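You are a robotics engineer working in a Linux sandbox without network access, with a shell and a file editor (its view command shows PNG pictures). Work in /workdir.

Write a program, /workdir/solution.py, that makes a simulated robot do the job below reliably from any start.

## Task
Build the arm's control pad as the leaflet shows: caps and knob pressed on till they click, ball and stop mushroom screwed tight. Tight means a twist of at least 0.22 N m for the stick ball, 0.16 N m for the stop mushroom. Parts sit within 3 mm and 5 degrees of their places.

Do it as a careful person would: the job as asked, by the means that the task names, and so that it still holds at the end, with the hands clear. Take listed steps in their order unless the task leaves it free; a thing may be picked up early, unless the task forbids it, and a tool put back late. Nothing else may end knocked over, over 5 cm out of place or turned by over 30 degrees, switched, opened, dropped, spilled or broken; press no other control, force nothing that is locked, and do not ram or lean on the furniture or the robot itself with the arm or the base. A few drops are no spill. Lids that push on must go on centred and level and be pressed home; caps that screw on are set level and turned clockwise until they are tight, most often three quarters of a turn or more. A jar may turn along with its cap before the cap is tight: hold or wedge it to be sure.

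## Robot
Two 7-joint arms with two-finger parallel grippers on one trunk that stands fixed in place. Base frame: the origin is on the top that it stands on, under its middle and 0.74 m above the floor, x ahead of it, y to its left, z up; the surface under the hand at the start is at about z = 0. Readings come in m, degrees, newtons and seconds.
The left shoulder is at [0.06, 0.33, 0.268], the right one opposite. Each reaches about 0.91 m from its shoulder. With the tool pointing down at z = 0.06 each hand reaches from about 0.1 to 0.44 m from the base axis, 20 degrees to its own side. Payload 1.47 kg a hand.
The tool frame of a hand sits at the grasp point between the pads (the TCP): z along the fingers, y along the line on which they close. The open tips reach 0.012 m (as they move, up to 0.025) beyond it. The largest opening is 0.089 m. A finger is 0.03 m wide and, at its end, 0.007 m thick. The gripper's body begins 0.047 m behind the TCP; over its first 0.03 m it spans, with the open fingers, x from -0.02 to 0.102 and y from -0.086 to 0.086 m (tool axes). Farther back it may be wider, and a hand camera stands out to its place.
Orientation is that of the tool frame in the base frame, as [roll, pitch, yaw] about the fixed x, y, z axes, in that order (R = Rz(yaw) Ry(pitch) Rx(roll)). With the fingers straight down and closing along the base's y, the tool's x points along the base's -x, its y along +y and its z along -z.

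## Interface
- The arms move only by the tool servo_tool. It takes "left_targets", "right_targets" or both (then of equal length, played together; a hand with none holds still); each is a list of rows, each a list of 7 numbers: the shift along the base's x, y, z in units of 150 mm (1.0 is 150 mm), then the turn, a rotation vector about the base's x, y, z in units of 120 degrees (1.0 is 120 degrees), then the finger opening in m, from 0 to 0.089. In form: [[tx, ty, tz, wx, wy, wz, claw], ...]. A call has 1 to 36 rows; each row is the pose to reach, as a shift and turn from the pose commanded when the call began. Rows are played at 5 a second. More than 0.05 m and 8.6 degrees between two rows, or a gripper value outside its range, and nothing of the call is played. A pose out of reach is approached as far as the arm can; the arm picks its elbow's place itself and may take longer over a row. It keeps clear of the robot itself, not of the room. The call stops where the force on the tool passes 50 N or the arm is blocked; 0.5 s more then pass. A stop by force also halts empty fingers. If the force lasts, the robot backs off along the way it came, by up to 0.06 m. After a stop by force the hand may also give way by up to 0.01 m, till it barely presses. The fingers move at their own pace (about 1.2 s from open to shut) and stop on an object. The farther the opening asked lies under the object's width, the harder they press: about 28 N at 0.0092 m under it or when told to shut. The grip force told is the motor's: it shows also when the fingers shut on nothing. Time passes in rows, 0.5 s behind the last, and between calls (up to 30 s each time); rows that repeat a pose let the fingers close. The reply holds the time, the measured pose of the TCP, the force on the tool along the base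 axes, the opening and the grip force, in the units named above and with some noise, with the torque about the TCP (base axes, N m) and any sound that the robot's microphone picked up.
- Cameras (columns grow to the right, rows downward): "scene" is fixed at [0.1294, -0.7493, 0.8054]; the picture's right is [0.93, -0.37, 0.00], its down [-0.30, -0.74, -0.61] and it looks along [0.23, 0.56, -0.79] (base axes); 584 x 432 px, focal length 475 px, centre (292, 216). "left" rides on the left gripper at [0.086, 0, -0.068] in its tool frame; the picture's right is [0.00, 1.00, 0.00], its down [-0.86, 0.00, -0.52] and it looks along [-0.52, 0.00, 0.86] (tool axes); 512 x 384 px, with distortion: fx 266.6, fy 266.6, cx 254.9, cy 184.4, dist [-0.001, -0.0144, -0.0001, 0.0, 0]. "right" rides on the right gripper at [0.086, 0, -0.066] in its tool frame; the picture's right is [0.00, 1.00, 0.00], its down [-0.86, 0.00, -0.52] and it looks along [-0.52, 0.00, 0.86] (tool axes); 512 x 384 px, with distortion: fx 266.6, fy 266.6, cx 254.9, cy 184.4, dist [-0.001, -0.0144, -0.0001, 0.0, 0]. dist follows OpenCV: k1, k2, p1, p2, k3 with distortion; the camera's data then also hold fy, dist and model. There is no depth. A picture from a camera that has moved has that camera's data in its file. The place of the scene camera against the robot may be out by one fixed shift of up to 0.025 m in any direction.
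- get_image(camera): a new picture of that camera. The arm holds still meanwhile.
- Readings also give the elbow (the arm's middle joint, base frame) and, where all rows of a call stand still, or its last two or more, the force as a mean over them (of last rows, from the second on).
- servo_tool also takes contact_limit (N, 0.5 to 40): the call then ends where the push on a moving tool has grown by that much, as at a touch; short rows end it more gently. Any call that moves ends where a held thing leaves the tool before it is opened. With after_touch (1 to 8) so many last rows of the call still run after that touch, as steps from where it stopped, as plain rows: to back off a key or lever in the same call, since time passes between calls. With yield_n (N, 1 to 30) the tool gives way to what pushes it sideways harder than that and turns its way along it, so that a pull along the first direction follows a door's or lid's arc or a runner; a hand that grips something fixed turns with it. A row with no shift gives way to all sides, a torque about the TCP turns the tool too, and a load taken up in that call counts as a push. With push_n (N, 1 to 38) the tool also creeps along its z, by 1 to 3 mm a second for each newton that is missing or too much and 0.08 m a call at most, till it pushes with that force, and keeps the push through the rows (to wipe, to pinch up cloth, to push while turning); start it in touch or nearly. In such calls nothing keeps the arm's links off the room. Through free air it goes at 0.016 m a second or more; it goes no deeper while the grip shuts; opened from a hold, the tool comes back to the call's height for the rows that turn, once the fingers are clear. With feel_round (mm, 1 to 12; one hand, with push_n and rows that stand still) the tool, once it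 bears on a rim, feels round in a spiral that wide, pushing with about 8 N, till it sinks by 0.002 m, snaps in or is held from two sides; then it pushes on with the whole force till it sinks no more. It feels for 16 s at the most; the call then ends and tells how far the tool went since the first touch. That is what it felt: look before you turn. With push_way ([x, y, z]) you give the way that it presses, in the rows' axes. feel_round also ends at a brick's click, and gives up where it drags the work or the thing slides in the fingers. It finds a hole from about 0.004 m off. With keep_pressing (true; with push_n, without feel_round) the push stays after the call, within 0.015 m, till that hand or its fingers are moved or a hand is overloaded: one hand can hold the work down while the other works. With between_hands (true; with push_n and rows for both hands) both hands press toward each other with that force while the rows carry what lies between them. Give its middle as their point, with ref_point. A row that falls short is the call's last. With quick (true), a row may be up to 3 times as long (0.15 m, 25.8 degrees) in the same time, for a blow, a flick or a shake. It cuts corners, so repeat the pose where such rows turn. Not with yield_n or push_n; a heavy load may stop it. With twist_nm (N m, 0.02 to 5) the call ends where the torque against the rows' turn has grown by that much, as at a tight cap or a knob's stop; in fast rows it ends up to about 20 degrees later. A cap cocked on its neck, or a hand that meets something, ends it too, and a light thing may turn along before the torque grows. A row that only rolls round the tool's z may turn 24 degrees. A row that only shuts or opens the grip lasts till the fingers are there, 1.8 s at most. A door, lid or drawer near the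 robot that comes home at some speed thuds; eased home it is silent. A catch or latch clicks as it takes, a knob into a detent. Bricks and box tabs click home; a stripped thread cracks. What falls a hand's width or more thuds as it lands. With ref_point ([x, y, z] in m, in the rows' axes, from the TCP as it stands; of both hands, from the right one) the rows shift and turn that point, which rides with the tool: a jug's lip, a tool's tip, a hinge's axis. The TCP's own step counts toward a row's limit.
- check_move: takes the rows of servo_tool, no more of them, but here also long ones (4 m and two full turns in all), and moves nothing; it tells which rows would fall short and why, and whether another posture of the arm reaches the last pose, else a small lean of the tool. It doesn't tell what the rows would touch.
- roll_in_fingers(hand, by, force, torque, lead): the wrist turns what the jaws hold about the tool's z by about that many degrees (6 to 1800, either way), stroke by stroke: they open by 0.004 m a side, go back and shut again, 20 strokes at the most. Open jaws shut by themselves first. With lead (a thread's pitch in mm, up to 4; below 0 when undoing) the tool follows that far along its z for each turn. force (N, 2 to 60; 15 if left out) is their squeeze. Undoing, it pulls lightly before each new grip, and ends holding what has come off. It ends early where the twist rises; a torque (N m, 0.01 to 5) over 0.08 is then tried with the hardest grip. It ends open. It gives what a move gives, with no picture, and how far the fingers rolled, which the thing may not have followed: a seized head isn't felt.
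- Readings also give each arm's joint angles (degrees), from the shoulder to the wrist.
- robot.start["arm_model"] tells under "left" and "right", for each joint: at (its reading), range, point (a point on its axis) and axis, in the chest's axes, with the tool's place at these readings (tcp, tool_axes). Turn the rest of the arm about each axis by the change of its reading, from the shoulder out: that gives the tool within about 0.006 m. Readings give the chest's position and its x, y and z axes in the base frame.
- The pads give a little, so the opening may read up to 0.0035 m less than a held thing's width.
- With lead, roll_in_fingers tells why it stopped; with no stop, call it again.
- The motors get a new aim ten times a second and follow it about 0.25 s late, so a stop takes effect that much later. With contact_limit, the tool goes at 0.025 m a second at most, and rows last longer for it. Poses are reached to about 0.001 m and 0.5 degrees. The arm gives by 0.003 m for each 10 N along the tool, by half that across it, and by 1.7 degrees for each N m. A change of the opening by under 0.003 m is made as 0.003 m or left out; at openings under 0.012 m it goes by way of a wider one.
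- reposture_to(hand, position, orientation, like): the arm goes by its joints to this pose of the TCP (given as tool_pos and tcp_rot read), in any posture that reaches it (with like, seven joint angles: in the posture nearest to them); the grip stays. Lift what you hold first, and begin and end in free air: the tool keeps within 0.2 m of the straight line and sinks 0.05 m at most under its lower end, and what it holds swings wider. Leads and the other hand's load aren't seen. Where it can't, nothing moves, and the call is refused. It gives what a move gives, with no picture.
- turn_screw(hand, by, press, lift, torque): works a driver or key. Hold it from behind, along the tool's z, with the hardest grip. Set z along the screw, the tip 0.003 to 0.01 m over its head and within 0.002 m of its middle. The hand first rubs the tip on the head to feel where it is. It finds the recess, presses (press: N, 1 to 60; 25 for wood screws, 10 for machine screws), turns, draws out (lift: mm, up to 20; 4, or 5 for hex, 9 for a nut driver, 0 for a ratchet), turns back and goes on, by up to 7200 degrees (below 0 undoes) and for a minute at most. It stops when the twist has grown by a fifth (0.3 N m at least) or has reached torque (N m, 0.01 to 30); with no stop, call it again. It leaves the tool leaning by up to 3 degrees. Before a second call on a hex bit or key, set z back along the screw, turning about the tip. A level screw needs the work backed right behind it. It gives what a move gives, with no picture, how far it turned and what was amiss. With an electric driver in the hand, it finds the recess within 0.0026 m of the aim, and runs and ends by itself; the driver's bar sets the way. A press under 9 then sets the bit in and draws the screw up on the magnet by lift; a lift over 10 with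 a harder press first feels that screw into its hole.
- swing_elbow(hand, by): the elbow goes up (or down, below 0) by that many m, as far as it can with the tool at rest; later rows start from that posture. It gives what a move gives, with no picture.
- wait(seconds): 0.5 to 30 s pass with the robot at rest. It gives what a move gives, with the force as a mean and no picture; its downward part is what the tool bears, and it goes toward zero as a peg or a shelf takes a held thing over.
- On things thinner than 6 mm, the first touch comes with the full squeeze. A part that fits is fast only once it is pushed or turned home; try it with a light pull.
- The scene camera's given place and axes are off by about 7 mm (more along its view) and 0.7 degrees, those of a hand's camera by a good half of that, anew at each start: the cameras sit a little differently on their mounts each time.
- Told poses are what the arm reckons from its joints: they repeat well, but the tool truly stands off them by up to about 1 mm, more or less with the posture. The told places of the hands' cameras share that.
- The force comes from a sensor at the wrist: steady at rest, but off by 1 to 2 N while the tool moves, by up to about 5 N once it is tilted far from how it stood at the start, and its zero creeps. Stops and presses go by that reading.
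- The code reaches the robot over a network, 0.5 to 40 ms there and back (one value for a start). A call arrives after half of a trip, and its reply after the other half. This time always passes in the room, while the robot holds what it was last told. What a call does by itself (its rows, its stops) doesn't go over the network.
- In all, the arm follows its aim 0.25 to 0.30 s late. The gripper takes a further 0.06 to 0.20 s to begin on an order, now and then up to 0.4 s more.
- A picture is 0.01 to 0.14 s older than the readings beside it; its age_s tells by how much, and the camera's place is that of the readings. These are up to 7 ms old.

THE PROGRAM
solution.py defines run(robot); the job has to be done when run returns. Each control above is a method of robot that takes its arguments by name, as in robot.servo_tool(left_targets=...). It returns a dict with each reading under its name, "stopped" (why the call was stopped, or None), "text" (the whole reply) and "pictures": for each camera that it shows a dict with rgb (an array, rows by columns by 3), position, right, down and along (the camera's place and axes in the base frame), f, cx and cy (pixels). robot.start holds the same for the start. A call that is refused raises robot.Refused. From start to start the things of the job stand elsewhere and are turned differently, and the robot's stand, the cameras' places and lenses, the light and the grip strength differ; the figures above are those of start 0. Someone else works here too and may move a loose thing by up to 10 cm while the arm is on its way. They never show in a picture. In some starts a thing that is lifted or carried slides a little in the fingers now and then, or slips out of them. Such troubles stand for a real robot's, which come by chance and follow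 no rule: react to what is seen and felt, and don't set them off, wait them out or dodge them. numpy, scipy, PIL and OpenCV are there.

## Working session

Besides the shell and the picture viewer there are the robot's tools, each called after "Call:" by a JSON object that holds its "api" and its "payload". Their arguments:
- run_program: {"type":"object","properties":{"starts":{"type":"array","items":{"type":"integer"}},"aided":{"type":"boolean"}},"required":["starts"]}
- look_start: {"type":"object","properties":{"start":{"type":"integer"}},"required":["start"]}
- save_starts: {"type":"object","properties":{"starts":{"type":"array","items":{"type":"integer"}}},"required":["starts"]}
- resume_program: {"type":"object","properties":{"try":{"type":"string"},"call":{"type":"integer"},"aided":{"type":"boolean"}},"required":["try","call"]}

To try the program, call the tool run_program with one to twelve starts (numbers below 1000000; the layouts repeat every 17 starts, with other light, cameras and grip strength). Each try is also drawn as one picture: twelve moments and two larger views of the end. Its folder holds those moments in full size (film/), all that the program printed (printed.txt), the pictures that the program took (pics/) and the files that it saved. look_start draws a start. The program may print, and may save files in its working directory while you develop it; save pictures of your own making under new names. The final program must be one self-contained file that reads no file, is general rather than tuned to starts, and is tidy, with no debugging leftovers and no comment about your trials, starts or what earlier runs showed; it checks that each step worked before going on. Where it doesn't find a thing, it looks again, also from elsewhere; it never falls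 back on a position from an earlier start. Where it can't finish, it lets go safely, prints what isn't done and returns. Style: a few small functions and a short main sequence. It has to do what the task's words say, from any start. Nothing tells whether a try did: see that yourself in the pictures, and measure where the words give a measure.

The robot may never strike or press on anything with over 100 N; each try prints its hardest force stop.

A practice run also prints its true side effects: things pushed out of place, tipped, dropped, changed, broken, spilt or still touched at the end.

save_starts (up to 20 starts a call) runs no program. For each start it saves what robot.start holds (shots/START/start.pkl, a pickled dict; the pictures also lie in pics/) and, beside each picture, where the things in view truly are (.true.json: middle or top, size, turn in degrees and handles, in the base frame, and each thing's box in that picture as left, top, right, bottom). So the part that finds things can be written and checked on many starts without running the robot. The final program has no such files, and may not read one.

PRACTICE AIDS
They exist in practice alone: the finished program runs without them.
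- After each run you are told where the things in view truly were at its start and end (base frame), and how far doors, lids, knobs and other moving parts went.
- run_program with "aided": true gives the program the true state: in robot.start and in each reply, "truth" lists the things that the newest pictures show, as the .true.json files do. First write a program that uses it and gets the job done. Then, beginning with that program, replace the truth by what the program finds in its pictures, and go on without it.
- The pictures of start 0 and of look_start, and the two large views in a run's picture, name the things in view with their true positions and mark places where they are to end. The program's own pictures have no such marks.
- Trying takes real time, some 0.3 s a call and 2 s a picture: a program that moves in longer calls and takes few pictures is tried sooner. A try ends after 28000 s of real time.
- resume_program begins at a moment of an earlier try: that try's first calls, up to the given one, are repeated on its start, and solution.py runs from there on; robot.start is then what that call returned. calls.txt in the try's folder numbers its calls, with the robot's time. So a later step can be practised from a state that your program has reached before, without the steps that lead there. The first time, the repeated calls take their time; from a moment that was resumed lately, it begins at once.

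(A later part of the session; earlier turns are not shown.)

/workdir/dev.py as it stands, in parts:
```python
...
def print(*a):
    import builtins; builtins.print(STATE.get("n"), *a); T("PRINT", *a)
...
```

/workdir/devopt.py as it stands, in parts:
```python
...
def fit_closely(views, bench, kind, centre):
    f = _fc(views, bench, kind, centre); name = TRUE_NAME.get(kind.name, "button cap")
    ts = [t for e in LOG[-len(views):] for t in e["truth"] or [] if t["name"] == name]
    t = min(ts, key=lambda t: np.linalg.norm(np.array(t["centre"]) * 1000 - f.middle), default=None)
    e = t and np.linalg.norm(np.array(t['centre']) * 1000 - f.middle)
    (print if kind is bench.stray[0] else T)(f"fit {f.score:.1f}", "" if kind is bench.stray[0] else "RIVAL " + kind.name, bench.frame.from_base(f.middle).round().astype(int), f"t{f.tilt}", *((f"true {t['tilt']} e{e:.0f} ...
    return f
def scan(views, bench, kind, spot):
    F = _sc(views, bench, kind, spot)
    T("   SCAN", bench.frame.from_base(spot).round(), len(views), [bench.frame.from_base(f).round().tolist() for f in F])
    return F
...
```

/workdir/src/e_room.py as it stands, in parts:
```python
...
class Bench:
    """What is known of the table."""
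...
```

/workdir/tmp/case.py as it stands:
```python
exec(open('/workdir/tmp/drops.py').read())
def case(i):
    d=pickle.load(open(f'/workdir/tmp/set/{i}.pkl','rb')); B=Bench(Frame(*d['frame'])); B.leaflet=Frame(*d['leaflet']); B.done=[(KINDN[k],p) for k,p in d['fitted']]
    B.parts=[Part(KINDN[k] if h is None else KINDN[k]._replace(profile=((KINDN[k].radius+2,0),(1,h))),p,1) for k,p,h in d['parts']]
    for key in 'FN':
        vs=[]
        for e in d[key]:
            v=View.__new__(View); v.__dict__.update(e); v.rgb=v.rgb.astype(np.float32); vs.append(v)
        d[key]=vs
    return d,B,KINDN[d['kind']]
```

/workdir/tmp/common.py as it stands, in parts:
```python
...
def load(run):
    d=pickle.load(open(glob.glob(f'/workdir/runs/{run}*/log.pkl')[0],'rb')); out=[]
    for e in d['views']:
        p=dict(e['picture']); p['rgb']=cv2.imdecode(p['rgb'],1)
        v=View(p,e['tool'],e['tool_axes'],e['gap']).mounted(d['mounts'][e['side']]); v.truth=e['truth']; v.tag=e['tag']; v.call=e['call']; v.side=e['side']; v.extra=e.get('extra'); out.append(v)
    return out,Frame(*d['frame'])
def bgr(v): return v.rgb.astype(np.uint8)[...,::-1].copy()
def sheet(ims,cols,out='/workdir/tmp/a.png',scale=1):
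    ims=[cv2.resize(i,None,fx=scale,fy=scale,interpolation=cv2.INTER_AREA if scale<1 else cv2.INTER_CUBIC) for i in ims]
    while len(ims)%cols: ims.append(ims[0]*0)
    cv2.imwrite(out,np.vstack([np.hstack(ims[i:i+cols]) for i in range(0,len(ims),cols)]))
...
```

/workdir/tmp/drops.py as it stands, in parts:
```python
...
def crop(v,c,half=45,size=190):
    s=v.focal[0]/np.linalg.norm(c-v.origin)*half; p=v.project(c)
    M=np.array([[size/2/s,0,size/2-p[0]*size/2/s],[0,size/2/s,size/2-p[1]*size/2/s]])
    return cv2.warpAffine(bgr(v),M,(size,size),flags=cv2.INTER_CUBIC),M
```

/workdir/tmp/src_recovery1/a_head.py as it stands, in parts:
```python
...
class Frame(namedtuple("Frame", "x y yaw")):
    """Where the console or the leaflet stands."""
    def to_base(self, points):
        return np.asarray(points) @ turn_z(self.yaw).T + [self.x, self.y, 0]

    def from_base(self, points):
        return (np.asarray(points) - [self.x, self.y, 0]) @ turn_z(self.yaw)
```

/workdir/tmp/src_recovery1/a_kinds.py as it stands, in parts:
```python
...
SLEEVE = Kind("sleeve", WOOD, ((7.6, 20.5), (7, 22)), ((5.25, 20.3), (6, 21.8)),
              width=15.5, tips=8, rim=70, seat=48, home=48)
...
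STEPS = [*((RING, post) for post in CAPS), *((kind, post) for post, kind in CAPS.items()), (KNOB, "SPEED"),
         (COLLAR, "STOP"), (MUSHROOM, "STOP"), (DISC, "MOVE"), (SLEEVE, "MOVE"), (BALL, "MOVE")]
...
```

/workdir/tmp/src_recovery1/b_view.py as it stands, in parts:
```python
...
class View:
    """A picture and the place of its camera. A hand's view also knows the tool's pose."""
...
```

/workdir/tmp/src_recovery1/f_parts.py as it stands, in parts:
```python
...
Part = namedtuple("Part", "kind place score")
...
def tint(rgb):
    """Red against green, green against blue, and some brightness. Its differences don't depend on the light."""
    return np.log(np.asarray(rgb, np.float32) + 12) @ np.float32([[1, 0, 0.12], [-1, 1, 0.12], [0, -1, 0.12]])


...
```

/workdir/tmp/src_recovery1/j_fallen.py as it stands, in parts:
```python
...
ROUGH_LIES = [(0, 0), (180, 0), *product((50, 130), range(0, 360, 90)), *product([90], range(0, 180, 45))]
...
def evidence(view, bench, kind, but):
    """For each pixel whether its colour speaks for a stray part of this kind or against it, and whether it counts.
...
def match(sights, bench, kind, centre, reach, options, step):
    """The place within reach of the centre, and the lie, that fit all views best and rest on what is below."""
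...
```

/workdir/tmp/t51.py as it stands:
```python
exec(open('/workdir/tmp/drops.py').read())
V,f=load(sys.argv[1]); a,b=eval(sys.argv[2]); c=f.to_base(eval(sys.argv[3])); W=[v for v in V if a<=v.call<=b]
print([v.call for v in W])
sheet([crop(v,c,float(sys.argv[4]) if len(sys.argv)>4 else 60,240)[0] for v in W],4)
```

Call:
{"api": "run_program", "payload": {"starts": [801,804,807,808,809,810], "aided": true}}

```text
start 801: the program ran to its end; ended at 1577 s after 861 calls; force stops 0; side effects: none; picture: runs/050_start801/film.png
truly, at the start (base frame, m): pad console middle [0.36, -0.25, 0.04], turned -90.0 degrees; button ring middle [0.465, -0.499, 0.006], turned 49.0 degrees; button ring middle [0.489, 0.042, 0.006], turned -97.0 degrees; button ring middle [0.185, 0.036, 0.006], turned 126.0 degrees; button ring middle [0.251, -0.431, 0.006], turned -6.0 degrees; button ring middle [0.51, -0.288, 0.006], turned -35.0 degrees; dust disc middle [0.307, -0.012, 0.006], turned 176.0 degrees; stick sleeve middle [0.199, -0.239, 0.011], turned -47.0 degrees; stop collar middle [0.38, -0.535, 0.006], turned -121.0 degrees; button cap middle [0.226, -0.159, 0.01], turned 65.0 degrees; button cap middle [0.348, -0.458, 0.01], turned 79.0 degrees; button cap middle [0.196, -0.372, 0.01], turned -175.0 degrees; button cap middle [0.25, 0.067, 0.01], turned 82.0 degrees; stick ball middle [0.217, -0.315, 0.016], turned 50.0 degrees; stop mushroom middle [0.507, -0.38, 0.014], turned -75.0 degrees; speed knob middle [0.5, -0.171, 0.01], turned -127.0 degrees
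truly, at the end (base frame, m): pad console middle [0.36, -0.25, 0.04], turned -90.0 degrees; button ring middle [0.324, -0.249, 0.042], turned 163.0 degrees; button ring middle [0.324, -0.349, 0.042], turned -47.0 degrees; button ring middle [0.324, -0.299, 0.042], turned 132.0 degrees; button ring middle [0.382, -0.3, 0.042], turned 165.0 degrees; button ring middle [0.382, -0.249, 0.042], turned 17.0 degrees; dust disc middle [0.338, -0.165, 0.042], turned 31.0 degrees; stick sleeve middle [0.338, -0.165, 0.059], turned -171.0 degrees; stop collar middle [0.397, -0.362, 0.042], turned 4.0 degrees; button cap middle [0.324, -0.25, 0.055], turned 119.0 degrees; button cap middle [0.324, -0.3, 0.055], turned -97.0 degrees; button cap middle [0.324, -0.35, 0.055], turned -168.0 degrees; button cap middle [0.382, -0.25, 0.055], turned -42.0 degrees; button cap middle [0.382, -0.3, 0.055], turned 111.0 degrees; stick ball middle [0.361, -0.327, 0.052], turned -93.0 degrees; stop mushroom middle [0.396, -0.362, 0.063], turned 28.0 degrees
157 > ['stopped in row 19 (right hand): the held thing left the tool; the commanded pose is now the measured one'] at [ 240. -119.   38.]
157 Trying again: the white cap is no longer in the fingers.
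176 fit 1.2  [ 150 -158   14] t60 true 55 e1
209 fit 1.6  [ 238 -130   10] t0 true 0 e1
219 DROP white cap way
220 Trying again: the white cap is no longer in the fingers.
240 fit 1.1  [26  4 48] t15 true 19 e1
271 fit 1.7  [ 246 -116   10] t0 true 0 e0
304 DROP purple cap way
305 Trying again: the purple cap is no longer in the fingers.
325 fit 2.1  [-44 -14  46] t0 true 0 e1
356 fit 2.2  [-241   59   10] t0 true 0 e2
407 Trying again: the amber cap is not where it was seen.
482 DROP knob way
483 Trying again: the knob is no longer in the fingers.
503 fit 2.2  [-89 175  10] t90 true 90 e1
534 fit 2.2  [-222  106   11] t90 true 90 e1
567 fit 3.0  [-229   71    9] t180 true 180 e2
598 fit 2.2  [-229   46   11] t90 true 90 e1
629 fit 2.4  [-238   57   10] t0 true 0 e2
794 DROP ball way
795 Trying again: the ball is no longer in the fingers.
820 posture differs [ -18. -115.  -55.  179.  -30.   84.  142.] [-18.  17.  16.   2.  26.  -8. -23.]
830 fit 0.1  [  1 -37  54] t75
857 fit 1.4  [77  0 52] t135 true 133 e2
857 Stopped: the ball lies where no hand gets at it. Not done: ball on MOVE
861 {'get_image': [210.0, 232.0], 'reposture_to': [246.0, 754.0], 'servo_tool': [402.0, 881.0], 'roll_in_fingers': [1.0, 118.0]} cpu 281 pictures 208 real 2283 sim 1577

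start 804: the program ran to its end; ended at 1065 s after 612 calls; force stops 0; side effects: none; picture: runs/050_start804/film.png
truly, at the start (base frame, m): pad console middle [0.316, 0.163, 0.04], turned -134.0 degrees; button ring middle [0.358, 0.014, 0.006], turned -178.0 degrees; button ring middle [0.173, 0.303, 0.006], turned -51.0 degrees; button ring middle [0.516, 0.464, 0.006], turned 114.0 degrees; button ring middle [-0.088, 0.108, 0.006], turned -64.0 degrees; button ring middle [0.475, 0.133, 0.006], turned -3.0 degrees; dust disc middle [0.281, 0.397, 0.006], turned 60.0 degrees; stop collar middle [0.097, 0.166, 0.006], turned 140.0 degrees; button cap middle [0.24, 0.276, 0.01], turned -70.0 degrees; button cap middle [0.185, 0.204, 0.01], turned 62.0 degrees; button cap middle [0.125, 0.032, 0.01], turned 170.0 degrees; button cap middle [0.068, 0.081, 0.01], turned 166.0 degrees; button cap middle [0.532, 0.283, 0.01], turned -61.0 degrees; speed knob middle [0.525, 0.349, 0.01], turned -79.0 degrees; leaflet middle [0.549, -0.025, 0.133], turned -140.0 degrees
truly, at the end (base frame, m): pad console middle [0.316, 0.163, 0.04], turned -134.0 degrees; button ring middle [0.297, 0.112, 0.042], turned -125.0 degrees; button ring middle [0.291, 0.189, 0.042], turned 8.0 degrees; button ring middle [0.332, 0.148, 0.042], turned 59.0 degrees; dust disc middle [0.36, 0.239, 0.042], turned -91.0 degrees; stick sleeve middle [0.36, 0.239, 0.059], turned -117.0 degrees; stop collar middle [0.263, 0.059, 0.042], turned -95.0 degrees; button cap middle [0.29, 0.189, 0.055], turned 28.0 degrees; button cap middle [0.255, 0.153, 0.055], turned 150.0 degrees; button cap middle [0.22, 0.117, 0.055], turned -177.0 degrees; button cap middle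 [0.332, 0.148, 0.055], turned 150.0 degrees; button cap middle [0.297, 0.112, 0.055], turned 31.0 degrees; stick ball middle [0.36, 0.239, 0.085], turned 109.0 degrees; stop mushroom middle [0.263, 0.058, 0.063], turned -136.0 degrees; speed knob middle [0.396, 0.171, 0.05], turned 30.0 degrees
232 DROP green cap way
233 Trying again: the green cap is no longer in the fingers.
253 fit 2.1  [-115  -62   46] t0 true 0 e1
284 fit 2.2  [-239  -90   10] t0 true 0 e1
379 DROP knob post
380 Trying again: the knob is no longer in the fingers.
400 fit 2.2  [-61  -9  47] t90 true 90 e1
432 fit 2.4  [-227   12   10] t0 true 0 e1
610 The control pad is built.
612 {'get_image': [127.0, 142.0], 'reposture_to': [138.0, 358.0], 'servo_tool': [344.0, 646.0], 'roll_in_fingers': [3.0, 256.0]} cpu 111 pictures 126 real 1528 sim 1065

start 807: the program ran to its end; ended at 1586 s after 862 calls; force stops 0; side effects: none; picture: runs/050_start807/film.png
truly, at the start (base frame, m): pad console middle [0.354, -0.201, 0.04], turned -91.0 degrees; button ring middle [0.083, -0.246, 0.006], turned 40.0 degrees; button ring middle [0.315, 0.055, 0.006], turned -5.0 degrees; button ring middle [0.444, 0.158, 0.006], turned -86.0 degrees; button ring middle [0.484, -0.029, 0.006], turned -127.0 degrees; button ring middle [0.478, 0.098, 0.006], turned -84.0 degrees; dust disc middle [0.145, 0.038, 0.006], turned -83.0 degrees; stick sleeve middle [0.52, -0.397, 0.011], turned 91.0 degrees; stop collar middle [0.496, -0.222, 0.006], turned 1.0 degrees; button cap middle [0.101, -0.1, 0.01], turned 124.0 degrees; button cap middle [0.432, -0.598, 0.01], turned -153.0 degrees; button cap middle [0.083, 0.052, 0.01], turned 88.0 degrees; button cap middle [0.198, -0.38, 0.01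], turned 80.0 degrees; button cap middle [0.223, -0.104, 0.01], turned -3.0 degrees; stick ball middle [0.393, -0.438, 0.016], turned -107.0 degrees; stop mushroom middle [0.291, -0.528, 0.014], turned -178.0 degrees
truly, at the end (base frame, m): pad console middle [0.354, -0.201, 0.04], turned -91.0 degrees; button ring middle [0.318, -0.3, 0.042], turned 54.0 degrees; button ring middle [0.375, -0.251, 0.042], turned -102.0 degrees; button ring middle [0.318, -0.25, 0.042], turned -48.0 degrees; button ring middle [0.376, -0.201, 0.042], turned -77.0 degrees; button ring middle [0.318, -0.2, 0.042], turned -42.0 degrees; dust disc middle [0.145, 0.038, 0.006], turned -83.0 degrees; stick sleeve middle [0.52, -0.397, 0.011], turned 91.0 degrees; stop collar middle [0.496, -0.222, 0.006], turned 1.0 degrees; button cap middle [0.101, -0.1, 0.01], turned 124.0 degrees; button cap middle [0.432, -0.598, 0.01], turned -153.0 degrees; button cap middle [0.083, 0.052, 0.01], turned 88.0 degrees; button cap middle [0.376, -0.201, 0.055], turned -170.0 degrees; stick ball middle [0.393, -0.438, 0.016], turned -107.0 degrees; stop mushroom middle [0.291, -0.528, 0.014], turned -178.0 degrees; speed knob middle [0.421, 0.024, 0.01], turned 132.0 degrees
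36 DROP ring post
37 Trying again: the ring is no longer in the fingers.
68 DROP ring way
69 Trying again: the ring is no longer in the fingers.
89 fit 0.8  [24  2 54] t90 true 90 e1
120 fit 1.9  [-262  -48    6] t0
129 fit 1.9  [-360   84    6] t0
138 fit 0.9  [-236 -210    6] t0
159 fit 0.2  [-256  249   18] t75
172 fit 1.9  [-300  120    6] t0
203 fit 1.9  [-390  -30    6] t0
212 fit 0.9  [-236 -210    6] t0
230 fit 0.8  [ -96 -134    8] t0
239 fit 0.9  [-237 -215    6] t0
259 fit 0.9  [-236 -211    6] t0
288 fit 1.1  [-249 -275   10] t15
297 fit 0.7  [ -98 -255    7] t0
302 fit 0.0  [-170 -317   17] t60
310 fit 0.9  [-236 -210    6] t0
329 fit 0.1  [-234  200   17] t120
339 fit 0.0  [-199  204   17] t120
349 fit 0.0  [-142  207   17] t120
367 fit 0.9  [236  39  15] t15
389 fit 1.6  [  47 -272    7] t0
412 fit 1.6  [  47 -272    7] t0
444 fit 2.0  [-176 -151    6] t0
481 DROP ring post
482 Trying again: the ring is no longer in the fingers.
594 DROP purple cap way
595 Trying again: the purple cap is no longer in the fingers.
615 fit 0.1  [103 -32  46] t180
624 fit 0.1  [ 53 -32  46] t180
668 fit 0.1  [144 224  15] t75
707 fit 0.8  [ -99 -256   10] t0 true 0 e1
860 Stopped: no purple cap stands on the table. Not done: purple cap on SLOW, green cap on GRIP, amber cap on DROP, blue cap on TURN, knob on SPEED, collar on STOP, mushroom on STOP, dust disc on MOVE, sleeve on MOVE, ball on MOVE
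862 {'get_image': [265.0, 290.0], 'reposture_to': [422.0, 1169.0], 'servo_tool': [171.0, 323.0]} cpu 309 pictures 264 real 2103 sim 1586

start 808: the program ran to its end; ended at 955 s after 444 calls; force stops 0; side effects: none; picture: runs/050_start808/film.png
truly, at the start (base frame, m): pad console middle [0.36, -0.2, 0.04], turned -90.0 degrees; button ring middle [0.184, -0.288, 0.006], turned -118.0 degrees; button ring middle [0.181, -0.199, 0.006], turned -39.0 degrees; button ring middle [0.209, 0.023, 0.006], turned -147.0 degrees; button ring middle [0.494, -0.261, 0.006], turned 65.0 degrees; button ring middle [0.369, 0.057, 0.006], turned 158.0 degrees; dust disc middle [0.442, 0.009, 0.006], turned 144.0 degrees; stick sleeve middle [0.331, -0.506, 0.011], turned -134.0 degrees; stop collar middle [0.393, -0.422, 0.006], turned 135.0 degrees; button cap middle [0.091, -0.039, 0.01], turned -87.0 degrees; button cap middle [0.311, -0.4, 0.01], turned 82.0 degrees; button cap middle [0.277, 0.163, 0.01], turned -23.0 degrees; button cap middle [0.286, -0.469, 0.01], turned -87.0 degrees; button cap middle [0.149, -0.041, 0.01], turned -70.0 degrees; stick ball middle [0.485, -0.184, 0.016], turned 29.0 degrees; speed knob middle [0.243, -0.09, 0.01], turned 167.0 degrees
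truly, at the end (base frame, m): pad console middle [0.36, -0.2, 0.04], turned -90.0 degrees; button ring middle [0.184, -0.288, 0.006], turned -118.0 degrees; button ring middle [0.243, 0.041, 0.018], turned -150.0 degrees; button ring middle [0.382, -0.201, 0.042], turned 116.0 degrees; button ring middle [0.358, 0.006, 0.006], turned -94.0 degrees; dust disc middle [0.442, 0.009, 0.006], turned 144.0 degrees; stick sleeve middle [0.331, -0.506, 0.011], turned -134.0 degrees; stop collar middle [0.393, -0.422, 0.006], turned 135.0 degrees; button cap middle [0.091, -0.039, 0.01], turned -87.0 degrees; button cap middle [0.311, -0.4, 0.01], turned 82.0 degrees; button cap middle [0.277, 0.163, 0.01], turned -23.0 degrees; button cap middle [0.286, -0.469, 0.01], turned -87.0 degrees; button cap middle [0.149, -0.041, 0.01], turned -70.0 degrees; stick ball middle [0.485, -0.184, 0.016], turned 29.0 degrees; stop mushroom middle [0.211, -0.448, 0.014], turned -20.0 degrees; speed knob middle [0.243, -0.09, 0.01], turned 167.0 degrees
66 DROP ring way
67 Trying again: the ring is no longer in the fingers.
87 fit 1.2  [-31  16  46] t15 true 22 e2
118 fit 1.8  [-205   -4    6] t0 true 0 e1
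127 fit 1.8  [-235 -123    6] t0 true 0 e1
158 fit 1.9  [-223 -153    6] t0 true 0 e1
188 fit 1.4  [-240 -122   15] t0 true 0 e3
219 fit 1.4  [-240 -120   15] t0 true 0 e4
250 fit 1.5  [-240 -121   15] t0 true 0 e4
281 fit 1.5  [-240 -120   16] t0 true 0 e2
311 fit 1.5  [-240 -120   16] t0 true 0 e2
341 fit 1.5  [-240 -120   15] t0 true 0 e3
372 fit 1.5  [-241 -120   16] t0 true 0 e2
402 fit 1.6  [-240 -120   16] t0 true 0 e2
431 fit 1.6  [-240 -120   17] t0 true 0 e2
442 Stopped: the ring cannot be stood upright. Not done: ring on SLOW, ring on GRIP, ring on DROP, ring on TURN, white cap on HOME, purple cap on SLOW, green cap on GRIP, amber cap on DROP, blue cap on TURN, knob on SPEED, collar on STOP, mushroom on STOP, dust disc on MOVE, sleeve on MOVE, ball on MOVE
444 {'get_image': [119.0, 129.0], 'reposture_to': [168.0, 454.0], 'servo_tool': [157.0, 434.0]} cpu 156 pictures 118 real 1181 sim 955

start 809: the program ran to its end; ended at 1742 s after 1038 calls; force stops 0; side effects: none; picture: runs/050_start809/film.png
truly, at the start (base frame, m): pad console middle [0.354, -0.229, 0.04], turned -93.0 degrees; button ring middle [0.583, -0.489, 0.006], turned 68.0 degrees; button ring middle [0.513, -0.13, 0.006], turned -49.0 degrees; button ring middle [0.474, 0.062, 0.006], turned 144.0 degrees; button ring middle [0.503, -0.325, 0.006], turned -10.0 degrees; button ring middle [0.312, -0.012, 0.006], turned -68.0 degrees; dust disc middle [0.06, -0.091, 0.006], turned -84.0 degrees; stick sleeve middle [0.48, -0.438, 0.011], turned -159.0 degrees; button cap middle [0.225, -0.194, 0.01], turned 97.0 degrees; button cap middle [0.23, -0.493, 0.01], turned 29.0 degrees; button cap middle [0.174, -0.196, 0.01], turned 165.0 degrees; button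 cap middle [0.169, -0.085, 0.01], turned 135.0 degrees; stick ball middle [0.407, -0.452, 0.016], turned 74.0 degrees; stop mushroom middle [0.317, -0.445, 0.014], turned 3.0 degrees; speed knob middle [0.556, 0.114, 0.01], turned 133.0 degrees; leaflet middle [0.664, -0.224, 0.133], turned -94.0 degrees
truly, at the end (base frame, m): pad console middle [0.354, -0.229, 0.04], turned -93.0 degrees; button ring middle [0.312, -0.326, 0.042], turned 177.0 degrees; button ring middle [0.376, -0.229, 0.042], turned -6.0 degrees; button ring middle [0.315, -0.276, 0.042], turned -170.0 degrees; button ring middle [0.373, -0.279, 0.042], turned -63.0 degrees; button ring middle [0.318, -0.226, 0.042], turned -32.0 degrees; dust disc middle [0.336, -0.143, 0.042], turned -39.0 degrees; stick sleeve middle [0.386, -0.184, 0.044], turned 90.0 degrees; stop collar middle [0.383, -0.343, 0.042], turned -174.0 degrees; button cap middle [0.318, -0.227, 0.055], turned 35.0 degrees; button cap middle [0.315, -0.277, 0.055], turned 161.0 degrees; button cap middle [0.312, -0.326, 0.055], turned 89.0 degrees; button cap middle [0.376, -0.23, 0.055], turned -153.0 degrees; button cap middle [0.373, -0.28, 0.055], turned 157.0 degrees; stick ball middle [0.407, -0.452, 0.016], turned 74.0 degrees; stop mushroom middle [0.383, -0.342, 0.063], turned -17.0 degrees
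34 DROP ring post
35 Trying again: the ring is no longer in the fingers.
71 DROP ring post
72 Trying again: the ring is no longer in the fingers.
156 Trying again: the ring is not where it was seen.
159 Trying again: the ring is not where it was seen.
327 Trying again: the knob is not where it was seen.
415 DROP collar post
416 Trying again: the collar is no longer in the fingers.
437 fit 2.1  [115  36  53] t30 true 25 e2
468 fit 2.5  [331  31   7] t0 true 0 e2
504 > ['heard: thud'] at [111.  35. 140.]
504 DROP mushroom way
505 Trying again: the mushroom is no longer in the fingers.
526 fit 2.1  [ 206 -235   13] t180 true 180 e2
569 fit 1.3  [255 -51  20] t90 true 90 e2
601 fit 1.9  [234 -59  14] t0 true 0 e1
639 > ['heard: thud'] at [-85. -23. 140.]
639 DROP dust disc way
640 Trying again: the dust disc is no longer in the fingers.
661 fit 1.8  [-157 -260    7] t180 true 180 e1
699 fit 1.7  [-254 -173    6] t0 true 0 e2
732 DROP sleeve way
733 Trying again: the sleeve is no longer in the fingers.
762 fit 0.2  [107  16  48] t60
771 fit 0.2  [ 96 -48  48] t135
780 fit 0.1  [ 56 -26  48] t15
810 fit 0.1  [-217  224    7] t90
851 fit 0.3  [178 215   7] t90
861 fit 0.2  [ 72 218   8] t90
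871 fit 0.2  [102 217   7] t90
1036 Stopped: no sleeve stands on the table. Not done: sleeve on MOVE, ball on MOVE
1038 {'get_image': [272.0, 285.0], 'reposture_to': [389.0, 1050.0], 'servo_tool': [366.0, 719.0], 'roll_in_fingers': [1.0, 100.0]} cpu 247 pictures 271 real 2429 sim 1742

start 810: the program ran to its end; ended at 1811 s after 975 calls; force stops 0; side effects: none; picture: runs/050_start810/film.png
truly, at the start (base frame, m): pad console middle [0.346, -0.211, 0.04], turned -92.0 degrees; button ring middle [0.495, -0.293, 0.006], turned 97.0 degrees; button ring middle [0.321, -0.016, 0.006], turned -155.0 degrees; button ring middle [0.479, -0.079, 0.006], turned 163.0 degrees; button ring middle [0.194, -0.15, 0.006], turned 78.0 degrees; button ring middle [0.372, 0.082, 0.006], turned -14.0 degrees; dust disc middle [0.314, 0.161, 0.006], turned -114.0 degrees; button cap middle [0.177, 0.125, 0.01], turned -83.0 degrees; button cap middle [0.065, -0.249, 0.01], turned 172.0 degrees; button cap middle [0.578, -0.426, 0.01], turned 162.0 degrees; button cap middle [0.223, 0.025, 0.01], turned -176.0 degrees; stick ball middle [0.318, -0.466, 0.016], turned 88.0 degrees; stop mushroom middle [0.436, -0.423, 0.014], turned -127.0 degrees; speed knob middle [0.148, -0.094, 0.01], turned 156.0 degrees; leaflet middle [0.651, -0.16, 0.133], turned -84.0 degrees; small spool middle [0.74, 0.16, 0.527], turned -90.0 degrees
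truly, at the end (base frame, m): pad console middle [0.346, -0.211, 0.04], turned -92.0 degrees; button ring middle [0.306, -0.31, 0.042], turned 103.0 degrees; button ring middle [0.309, -0.259, 0.042], turned -147.0 degrees; button ring middle [0.367, -0.261, 0.042], turned 76.0 degrees; button ring middle [0.369, -0.212, 0.042], turned 113.0 degrees; button ring middle [0.31, -0.21, 0.042], turned 20.0 degrees; dust disc middle [0.327, -0.126, 0.042], turned 86.0 degrees; stop collar middle [0.379, -0.324, 0.042], turned 153.0 degrees; button cap middle [0.31, -0.21, 0.055], turned -71.0 degrees; button cap middle [0.309, -0.26, 0.055], turned 172.0 degrees; button cap middle [0.307, -0.31, 0.055], turned -176.0 degrees; button cap middle [0.368, -0.212, 0.055], turned 162.0 degrees; button cap middle [0.367, -0.262, 0.055], turned -153.0 degrees; stick ball middle [0.327, -0.125, 0.085], turned 173.0 degrees; stop mushroom middle [0.378, -0.324, 0.063], turned -17.0 degrees; speed knob middle [0.401, -0.151, 0.05], turned 1.0 degrees
32 DROP ring way
33 Trying again: the ring is no longer in the fingers.
53 fit 1.2  [-63  75  42] t0 true 0 e0
84 fit 1.9  [-210   60    6] t0 true 0 e1
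180 DROP ring way
181 Trying again: the ring is no longer in the fingers.
201 fit 1.6  [ 86 107   6] t0 true 180 e1
236 DROP white cap way
237 Trying again: the white cap is no longer in the fingers.
257 fit 2.3  [ 57 121  10] t180 true 180 e1
289 fit 1.0  [ 40 147  15] t90 true 90 e0
321 fit 1.8  [ 48 149  11] t0 true 0 e2
378 DROP green cap way
379 Trying again: the green cap is no longer in the fingers.
399 fit 2.2  [-47 -57  45] t0 true 0 e1
430 fit 2.2  [-239  -28   10] t0 true 0 e0
527 > ['heard: thud'] at [-62.  51. 140.]
527 DROP knob way
528 Trying again: the knob is no longer in the fingers.
548 fit 2.4  [ -92 -150   10] t0 true 0 e0
602 DROP collar way
603 Trying again: the collar is no longer in the fingers.
624 fit 2.5  [58 66 43] t0 true 0 e1
654 fit 2.5  [ -90 -181    7] t0 true 0 e1
721 DROP dust disc post
722 Trying again: the dust disc is no longer in the fingers.
759 DROP sleeve post
760 Trying again: the sleeve is no longer in the fingers.
792 > ['heard: thud'] at [180.  16. 109.]
792 Trying again: the ball is no longer in the fingers.
819 fit 1.9  [317 252  16] t165 true 159 e2
858 fit 1.7  [292 239  18] t45 true 47 e1
901 fit 1.6  [293 250  18] t45 true 47 e1
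939 fit 1.7  [292 235  17] t0 true 0 e1
973 The control pad is built.
975 {'get_image': [231.0, 262.0], 'reposture_to': [294.0, 873.0], 'servo_tool': [447.0, 950.0], 'roll_in_fingers': [3.0, 257.0]} cpu 189 pictures 230 real 2545 sim 1811
```

```bash
cd /workdir; grep -E "PRINT|GRIP|SET|SCAN" runs/050_start808/trace.txt | cut -c1-150 | head -24; echo; grep -E "PRINT|GRIP|SET|SCAN|drop_it" runs/050_start807/trace.txt | cut -c1-150 | sed -n '/^59[0-9] /,$p' | head -24; cat tmp/drops.py | head -40
```

```text
   SET ring upright 10 lean 10 [-236. -121.    0.]
PRINT DROP ring way
PRINT Trying again: the ring is no longer in the fingers.
   SCAN [52. 21.  0.] 4 [[-29.0, 17.0, 43.0], [-17.0, 124.0, 16.0]]
PRINT fit 1.2  [-31  16  46] t15 true 22 e2
   GRIP right Grip(roll=np.float64(102.85714285714286), lean=0, shift=0, spare=16) roll 76 upright 15 foot [ 1.55  0.   24.72]
   SET ring upright 15 lean 15 [-206.   -3.    0.]
PRINT fit 1.8  [-205   -4    6] t0 true 0 e1
   SCAN [-206.   -3.    0.] 4 [[-236.0, -118.0, 7.0]]
PRINT fit 1.8  [-235 -123    6] t0 true 0 e1
   GRIP right Grip(roll=np.float64(0.0), lean=0, shift=0, spare=16) roll 296 upright 0 foot [ 0.    0.   27.92]
   SET ring upright 0 lean 0 [-240. -121.    0.]
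   SCAN [-240. -121.    0.] 4 [[-225.0, -152.0, 7.0], [-241.0, -120.0, 7.0], [-160.0, -212.0, 14.0]]
PRINT fit 1.9  [-223 -153    6] t0 true 0 e1
   GRIP right Grip(roll=np.float64(0.0), lean=0, shift=0, spare=16) roll 293 upright 0 foot [ 0.    0.   27.92]
   SET ring upright 0 lean 0 [-240. -120.    0.]
PRINT fit 1.4  [-240 -122   15] t0 true 0 e3
   GRIP right Grip(roll=np.float64(15.0), lean=0, shift=0, spare=16) roll 311 upright 0 foot [ 0.    0.   24.92]
   SET ring upright 0 lean 0 [-240. -120.    0.]
PRINT fit 1.4  [-240 -120   15] t0 true 0 e4
   GRIP right Grip(roll=np.float64(30.0), lean=0, shift=0, spare=16) roll 326 upright 0 foot [ 0.    0.   24.92]
   SET ring upright 0 lean 0 [-241. -120.    0.]
PRINT fit 1.5  [-240 -121   15] t0 true 0 e4
   GRIP right Grip(roll=np.float64(90.0), lean=0, shift=0, spare=16) roll 26 upright 0 foot [ 0.    0.   24.92]

593 1112 r go_over/drop_it F [ -94.6 -133.6  105.5] f [ 0.1 -1.2 -0.2] tz -0.01 g 29.6 tilt 0.2  
594 1114 r go_over/drop_it T [ 50.2  21.3 140.4] f [ 0.3 -1.3 -0. ] tz -0.01 g 42.5 tilt 0.2 quick=True  right joints allow a turn about the tool's z 
PRINT DROP purple cap way
595 1115 r go_over/drop_it/grip F [ 50.7  20.8 106.3] f [ 0.1 -1.2 -0.1] tz -0.01 g 15.2 tilt 0.2  right joints allow a turn about the tool's z of: [2
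PRINT Trying again: the purple cap is no longer in the fingers.
   SCAN [50. 21.  0.] 4 [[100.0, -32.0, 45.0], [50.0, -33.0, 45.0]]
PRINT fit 0.1  [103 -32  46] t180
PRINT fit 0.1  [ 53 -32  46] t180
   SCAN [310.  24.   0.] 4 []
   SCAN [  52. -239.    0.] 4 []
   SCAN [-210.   19.    0.] 4 []
   SCAN [ 47. 281.   0.] 2 [[143.0, 226.0, 16.0]]
PRINT fit 0.1  [144 224  15] t75
   SCAN [ 312. -236.    0.] 4 []
   SCAN [307. 284.   0.] 3 []
   SCAN [-208. -241.    0.] 4 [[-101.0, -251.0, 9.0]]
PRINT fit 0.8  [ -99 -256   10] t0 true 0 e1
   SCAN [-213.  279.    0.] 3 []
   SCAN [-470.   16.    0.] 4 []
   SCAN [-473.  276.    0.] 2 []
PRINT Stopped: no purple cap stands on the table. Not done: purple cap on SLOW, green cap on GRIP, amber cap on DROP, blue cap on TURN, knob on SPEED,
exec(open('/workdir/tmp/common.py').read())
import os
def all_drops(pattern='045_start*'):
    out=[]
    for r in sorted(glob.glob('/workdir/runs/'+pattern)):
        if not os.path.exists(r+'/drops.pkl'): continue
        V,f=load(os.path.basename(r))
        for d in pickle.load(open(r+'/drops.pkl','rb')):
            d['run']=r[-3:]; d['F']=V[slice(*d['far'])]; d['N']=V[slice(*d['near'])]; d['K']=KINDN[d['kind']]
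            if not d['F']: continue
            d['B']=Bench(Frame(*d['F'][0].extra['frame'])); d['B'].leaflet=Frame(*d['F'][0].extra['leaflet']); d['c']=np.array(d['truth']['centre'])*1000; d['tilt']=d['truth']['tilt']
            d['B'].parts=[Part(KINDN[n],p,1) for n,p in d['parts']]
            out.append(d)
    return out
def crop(v,c,half=45,size=190):
    s=v.focal[0]/np.linalg.norm(c-v.origin)*half; p=v.project(c)
    M=np.array([[size/2/s,0,size/2-p[0]*size/2/s],[0,size/2/s,size/2-p[1]*size/2/s]])
    return cv2.warpAffine(bgr(v),M,(size,size),flags=cv2.INTER_CUBIC),M
```

```bash
cd /workdir; export OMP_NUM_THREADS=1; cat tmp/common.py | head -30; cat > tmp/t61.py <<'E'
exec(open('/workdir/tmp/drops.py').read())
V,f=load(sys.argv[1]); a,b=eval(sys.argv[2]); W=[v for v in V if a<=v.call<=b]
print([v.call for v in W])
sheet([bgr(v) for v in W],3)
seen={}
for v in V:
    if v.call>=a:
        for t in v.truth or []:
            if sys.argv[3] in t['name']: seen.setdefault(tuple(f.from_base(np.array(t['centre'])*1000).round()),[]).append((v.call,t.get('tilt')))
for k,x in seen.items(): print(np.array(k),len(x),x[:3])
E
python3 tmp/t61.py 050_start807 "(596,607)" cap
```

```text
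import pickle,json,time,glob,sys
exec(''.join(open(f).read() for f in sorted(glob.glob('/workdir/src/*.py'))))
np.set_printoptions(suppress=True,precision=2,linewidth=190)
def load(run):
    d=pickle.load(open(glob.glob(f'/workdir/runs/{run}*/log.pkl')[0],'rb')); out=[]
    for e in d['views']:
        p=dict(e['picture']); p['rgb']=cv2.imdecode(p['rgb'],1)
        v=View(p,e['tool'],e['tool_axes'],e['gap']).mounted(d['mounts'][e['side']]); v.truth=e['truth']; v.tag=e['tag']; v.call=e['call']; v.side=e['side']; v.extra=e.get('extra'); out.append(v)
    return out,Frame(*d['frame'])
def bgr(v): return v.rgb.astype(np.uint8)[...,::-1].copy()
def sheet(ims,cols,out='/workdir/tmp/a.png',scale=1):
    ims=[cv2.resize(i,None,fx=scale,fy=scale,interpolation=cv2.INTER_AREA if scale<1 else cv2.INTER_CUBIC) for i in ims]
    while len(ims)%cols: ims.append(ims[0]*0)
    cv2.imwrite(out,np.vstack([np.hstack(ims[i:i+cols]) for i in range(0,len(ims),cols)]))
RUNS=['025_start0','027_start5','027_start16','029_start2','029_start3','029_start4','029_start6','029_start7','029_start12']
def truths(V):
    T={}
    for v in V:
        for t in v.truth or []:
            if t['size'][0]<0.06: T[tuple(t['centre'])]=t['name'].split()[1]
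    return [(n,np.array(c)*1000) for c,n in T.items()]
def top_colour(v,f):
    px=v.project(f.to_base(grid(HALF-10,5.0)+[0,0,TOP])); c=v.sample(px)[v.inside(px)&(px[...,1]<230)]
    return np.median(c,0) if len(c)>300 else None
def mkbench(V,f):
    b=Bench(f); W=[v for v in V if 'calib' in v.tag]
    b.leaflet=Frame(*V[-1].extra['leaflet']) if V[-1].extra and 'leaflet' in V[-1].extra else find_leaflet(W,f) if W else Frame(*f.to_base([0,200,0])[:2],f.yaw)
    return b
KINDN={k.name:k for k in KINDS}
def cases(what):
[597, 600, 602, 604, 606]
[ -99. -255.   10.] 89 [(597, 0), (600, 0), (602, 0)]
[396.  80.  10.] 89 [(597, 0), (600, 0), (602, 0)]
[-250. -275.   10.] 89 [(597, 0), (600, 0), (602, 0)]
[-0. 21. 55.] 89 [(597, 0), (600, 0), (602, 0)]
[-143. -401.   10.] 89 [(597, 0), (600, 0), (602, 0)]
```

View /workdir/tmp/a.png

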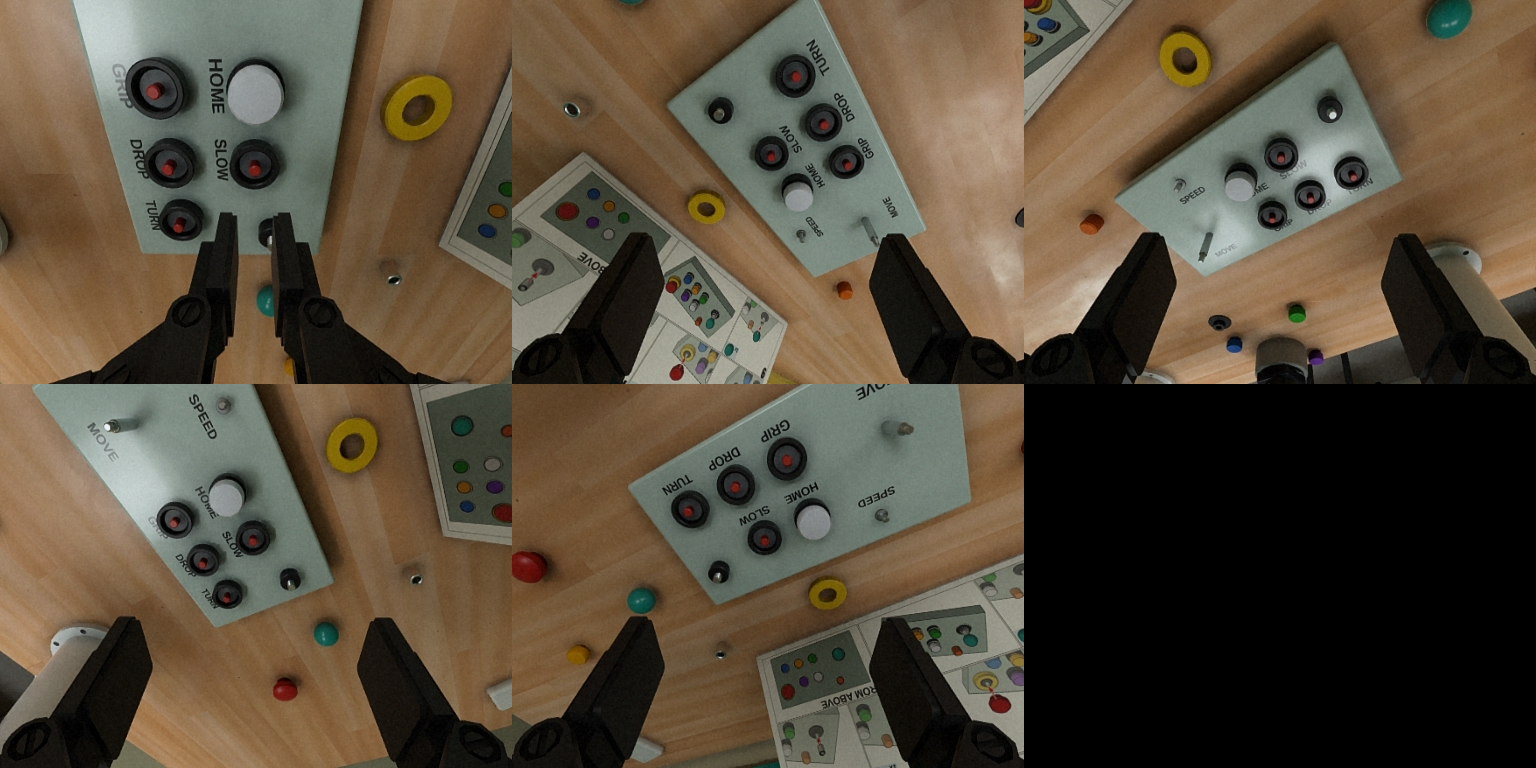

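```bash
cd /workdir; export OMP_NUM_THREADS=1; python3 tmp/t51.py 050_start809 "(734,753)" "[-47,29,44]" 40; grep -E "SCAN" runs/050_start809/trace.txt | tail -14 | head -3; cat tmp/t46.py; for r in runs/041* runs/042*; do echo $(basename $r) $(grep -c "no longer" $r/printed.txt) $(grep -c "has moved" $r/printed.txt); done | tr '\n' ';'
```

```text
[735, 738, 740, 742, 744, 747, 749, 751, 753]
   SCAN [114.  36.   0.] 4 [[116.0, 36.0, 52.0]]
   SCAN [266. -57.   0.] 4 [[256.0, -50.0, 20.0]]
   SCAN [-84. -23.   0.] 4 []
exec(open('/workdir/tmp/case.py').read())
from multiprocessing import Pool
cv2.setNumThreads(1)
def one(i):
    d,B,K=case(i); t=time.time()
    if len(d['N'])<2 or d['c'][2]<0: return ''
    f=fit_closely(d["N"],B,K,d['c']+[4,-3,4]); e=np.linalg.norm(f.middle-d['c']); tl=f.tilt
    bad=abs(abs(90-tl)-abs(90-d['tilt'])) if K in (RING,COLLAR,SLEEVE) else abs(tl-d['tilt'])
    return f"{i} {d['kind'][:6]} t{d['tilt']}>{tl:.0f} s{f.score:.2f} e{e:.1f}"+(' BAD' if e>3.5 or bad>16 else '')
if __name__=='__main__':
    idx=eval(sys.argv[1]); t=time.time()
    with Pool(2) as p: R=p.map(one,idx,1)
    print('; '.join(R)); print(sum('BAD' in r for r in R),'bad',round(time.time()-t))
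041_start400 0 0;041_start401 0 0;041_start402 0 0;041_start403 0 0;041_start404 0 0;041_start405 0 0;041_start406 0 0;041_start407 0 0;041_start408 0 0;041_start409 0 0;041_start410 0 0;041_start411 0 0;042_start412 0 0;042_start413 0 0;042_start414 1 0;042_start415 0 0;042_start416 1 0;042_start5017 0 0;042_start5018 1 0;042_start5019 1 2;042_start5020 0 0;042_start5021 0 0;042_start5022 0 0;042_start5023 0 0;
```

View /workdir/tmp/a.png

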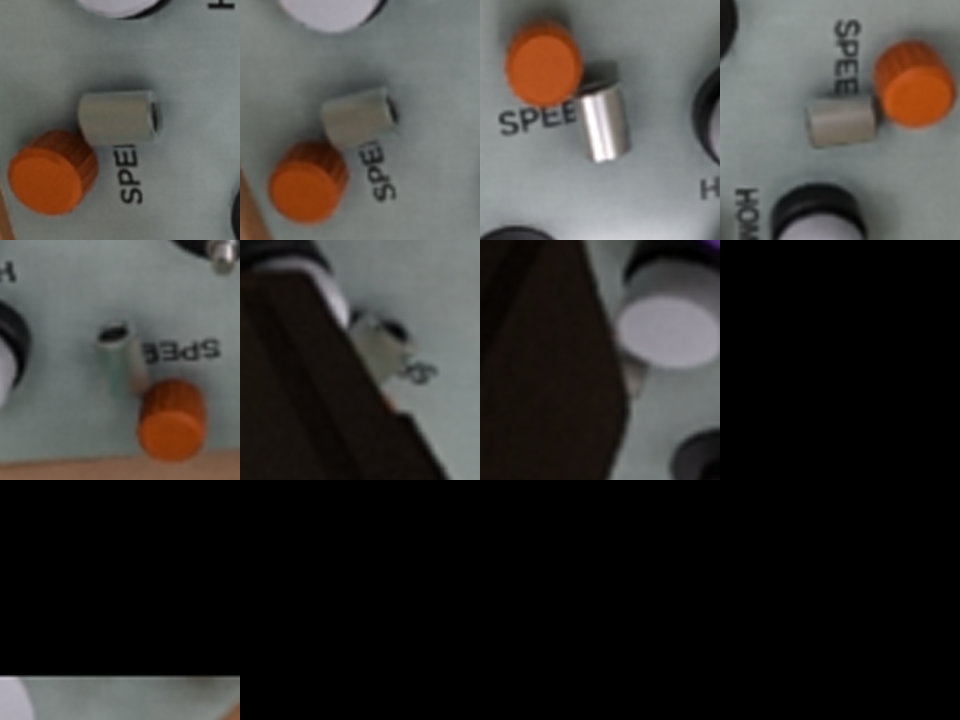

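```bash
cd /workdir; export OMP_NUM_THREADS=1; cat tmp/case.py; nproc; cat > tmp/t62.py <<'E'
exec(open('/workdir/tmp/drops.py').read())
cv2.setNumThreads(1)
def bench_at(V,call,n):
    v=[v for v in V if v.call>=call][0]; B=Bench(Frame(*v.extra['frame'])); B.leaflet=Frame(*v.extra['leaflet']); B.done=STEPS[:n]; return B
for run,calls,c in (('050_start809',(738,744),[-47,29,44]),('049_start803',(869,875),[18,-13,44]),('049_start803',(878,884),[18,-13,44]),('049_start806',(650,657),[-48,-33,47])):
    V,f=load(run); B=bench_at(V,calls[0],14); W=[v for v in V if calls[0]<=v.call<=calls[1]]; c=B.frame.to_base(c)
    S=[(v,evidence(v,B,SLEEVE,None)) for v in W]
    r=match(S,B,SLEEVE,c,(6,6,6),ROUGH_LIES,1.5); k=fit_closely(W,B,SLEEVE,c)
    print(run,len(W),'rough',round(r.score,2),r.tilt,'close',round(k.score,2),k.tilt,k.way,(k.middle-c).round(), 'scan',[B.frame.from_base(m).round() for m in scan(W,B,SLEEVE,c*[1,1,0])])
E
python3 tmp/t62.py
```

```text
exec(open('/workdir/tmp/drops.py').read())
def case(i):
    d=pickle.load(open(f'/workdir/tmp/set/{i}.pkl','rb')); B=Bench(Frame(*d['frame'])); B.leaflet=Frame(*d['leaflet']); B.done=[(KINDN[k],p) for k,p in d['fitted']]
    B.parts=[Part(KINDN[k] if h is None else KINDN[k]._replace(profile=((KINDN[k].radius+2,0),(1,h))),p,1) for k,p,h in d['parts']]
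    for key in 'FN':
        vs=[]
        for e in d[key]:
            v=View.__new__(View); v.__dict__.update(e); v.rgb=v.rgb.astype(np.float32); vs.append(v)
        d[key]=vs
    return d,B,KINDN[d['kind']]
1
050_start809 4 rough 0.01 90 close 0.34 90 0.0 [ 0. -1.  0.] scan []
049_start803 4 rough -0.05 90 close 0.43 90 345.6 [-2.  1.  0.] scan [array([  3., -25.,  50.]), array([-62.,  59.,  48.])]
049_start803 4 rough 0.16 90 close 0.41 90 345.6 [-3.  1.  0.] scan [array([ 22., -14.,  45.]), array([107., -26.,  48.]), array([ 58., -28.,  43.])]
049_start806 4 rough 0.39 0 close 1.1 180 0.0 [-3.  0. -1.] scan [array([-49., -34.,  48.])]
```

```bash
cd /workdir; export OMP_NUM_THREADS=1; cat > tmp/t63.py <<'E'
exec(open('/workdir/tmp/case.py').read())
cv2.setNumThreads(1)
import os
def bench_at(V,call,n):
    v=[v for v in V if v.call>=call][0]; B=Bench(Frame(*v.extra['frame'])); B.leaflet=Frame(*v.extra['leaflet']); B.done=STEPS[:n]; return B
if not os.path.exists('tmp/sleeves.pkl'):
    C=[]
    for run,calls,c in (('050_start809',(738,744),[-47,29,44]),('049_start803',(869,875),[18,-13,44]),('049_start803',(878,884),[18,-13,44]),('049_start806',(650,657),[-48,-33,47]),('049_start802',(648,657),[-164,-48,11])):
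        V,f=load(run); B=bench_at(V,calls[0],14); W=[v for v in V if calls[0]<=v.call<=calls[1]]; C.append((run,W,[],B,B.frame.to_base(c),None))
    for i in range(len(glob.glob('tmp/set/*.pkl'))):
        d,B,K=case(i)
        if K is SLEEVE and d['c'][2]>0: C.append((i,d['F'],d['N'],B,d['c'],d['tilt']))
    pickle.dump([(n,[v.__dict__ for v in F],[v.__dict__ for v in N],tuple(B.frame),tuple(B.leaflet),[(k.name,p) for k,p in B.done],[(p.kind.name,p.place) for p in B.parts],c,t) for n,F,N,B,c,t in C],open('tmp/sleeves.pkl','wb'))
def mk(e):
    v=View.__new__(View); v.__dict__.update(e); return v
C=[]
for n,F,N,fr,lf,done,parts,c,t in pickle.load(open('tmp/sleeves.pkl','rb')):
    B=Bench(Frame(*fr)); B.leaflet=Frame(*lf); B.done=[(KINDN[k],p) for k,p in done]; B.parts=[Part(KINDN[k],p,1) for k,p in parts]; C.append((n,list(map(mk,F)),list(map(mk,N)),B,c,t))
if __name__=='__main__' and len(sys.argv)==1:
    ims=[]
    for n,F,N,B,c,t in C:
        print(n,len(F),len(N),B.frame.from_base(c).round(),t)
        if t is not None and not 45<t<135: continue
        for v in F[:4]:
            im,M=crop(v,c,40,150); h=tint(cv2.GaussianBlur(v.rgb,(0,0),1.0)); h=h[...,0]+h[...,1]*0.5
            h8=np.uint8(np.clip(128+h*200,0,255)); d=np.float32(h8)-cv2.medianBlur(h8,51)
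            ims+=[im,cv2.cvtColor(cv2.warpAffine(np.uint8(np.clip(128+d*4,0,255)),M,(150,150)),cv2.COLOR_GRAY2BGR)]
    sheet(ims,8)
E
python3 tmp/t63.py
```

```text
050_start809 4 0 [-47.  29.  44.] None
049_start803 4 0 [ 18. -13.  44.] None
049_start803 4 0 [ 18. -13.  44.] None
049_start806 4 0 [-48. -33.  47.] None
049_start802 4 0 [-164.  -48.   11.] None
9 4 4 [-85. -20.  47.] 0
15 4 4 [-20. -58.  47.] 0
36 4 4 [-41.  47.  44.] 90
47 4 4 [200. -58.  11.] 0
54 4 4 [84. 72. 47.] 0
65 4 4 [-85. -22.  47.] 0
68 4 4 [-85. -23.  47.] 0
71 4 4 [-84. -23.  47.] 0
80 4 4 [113.  -4.  47.] 0
```

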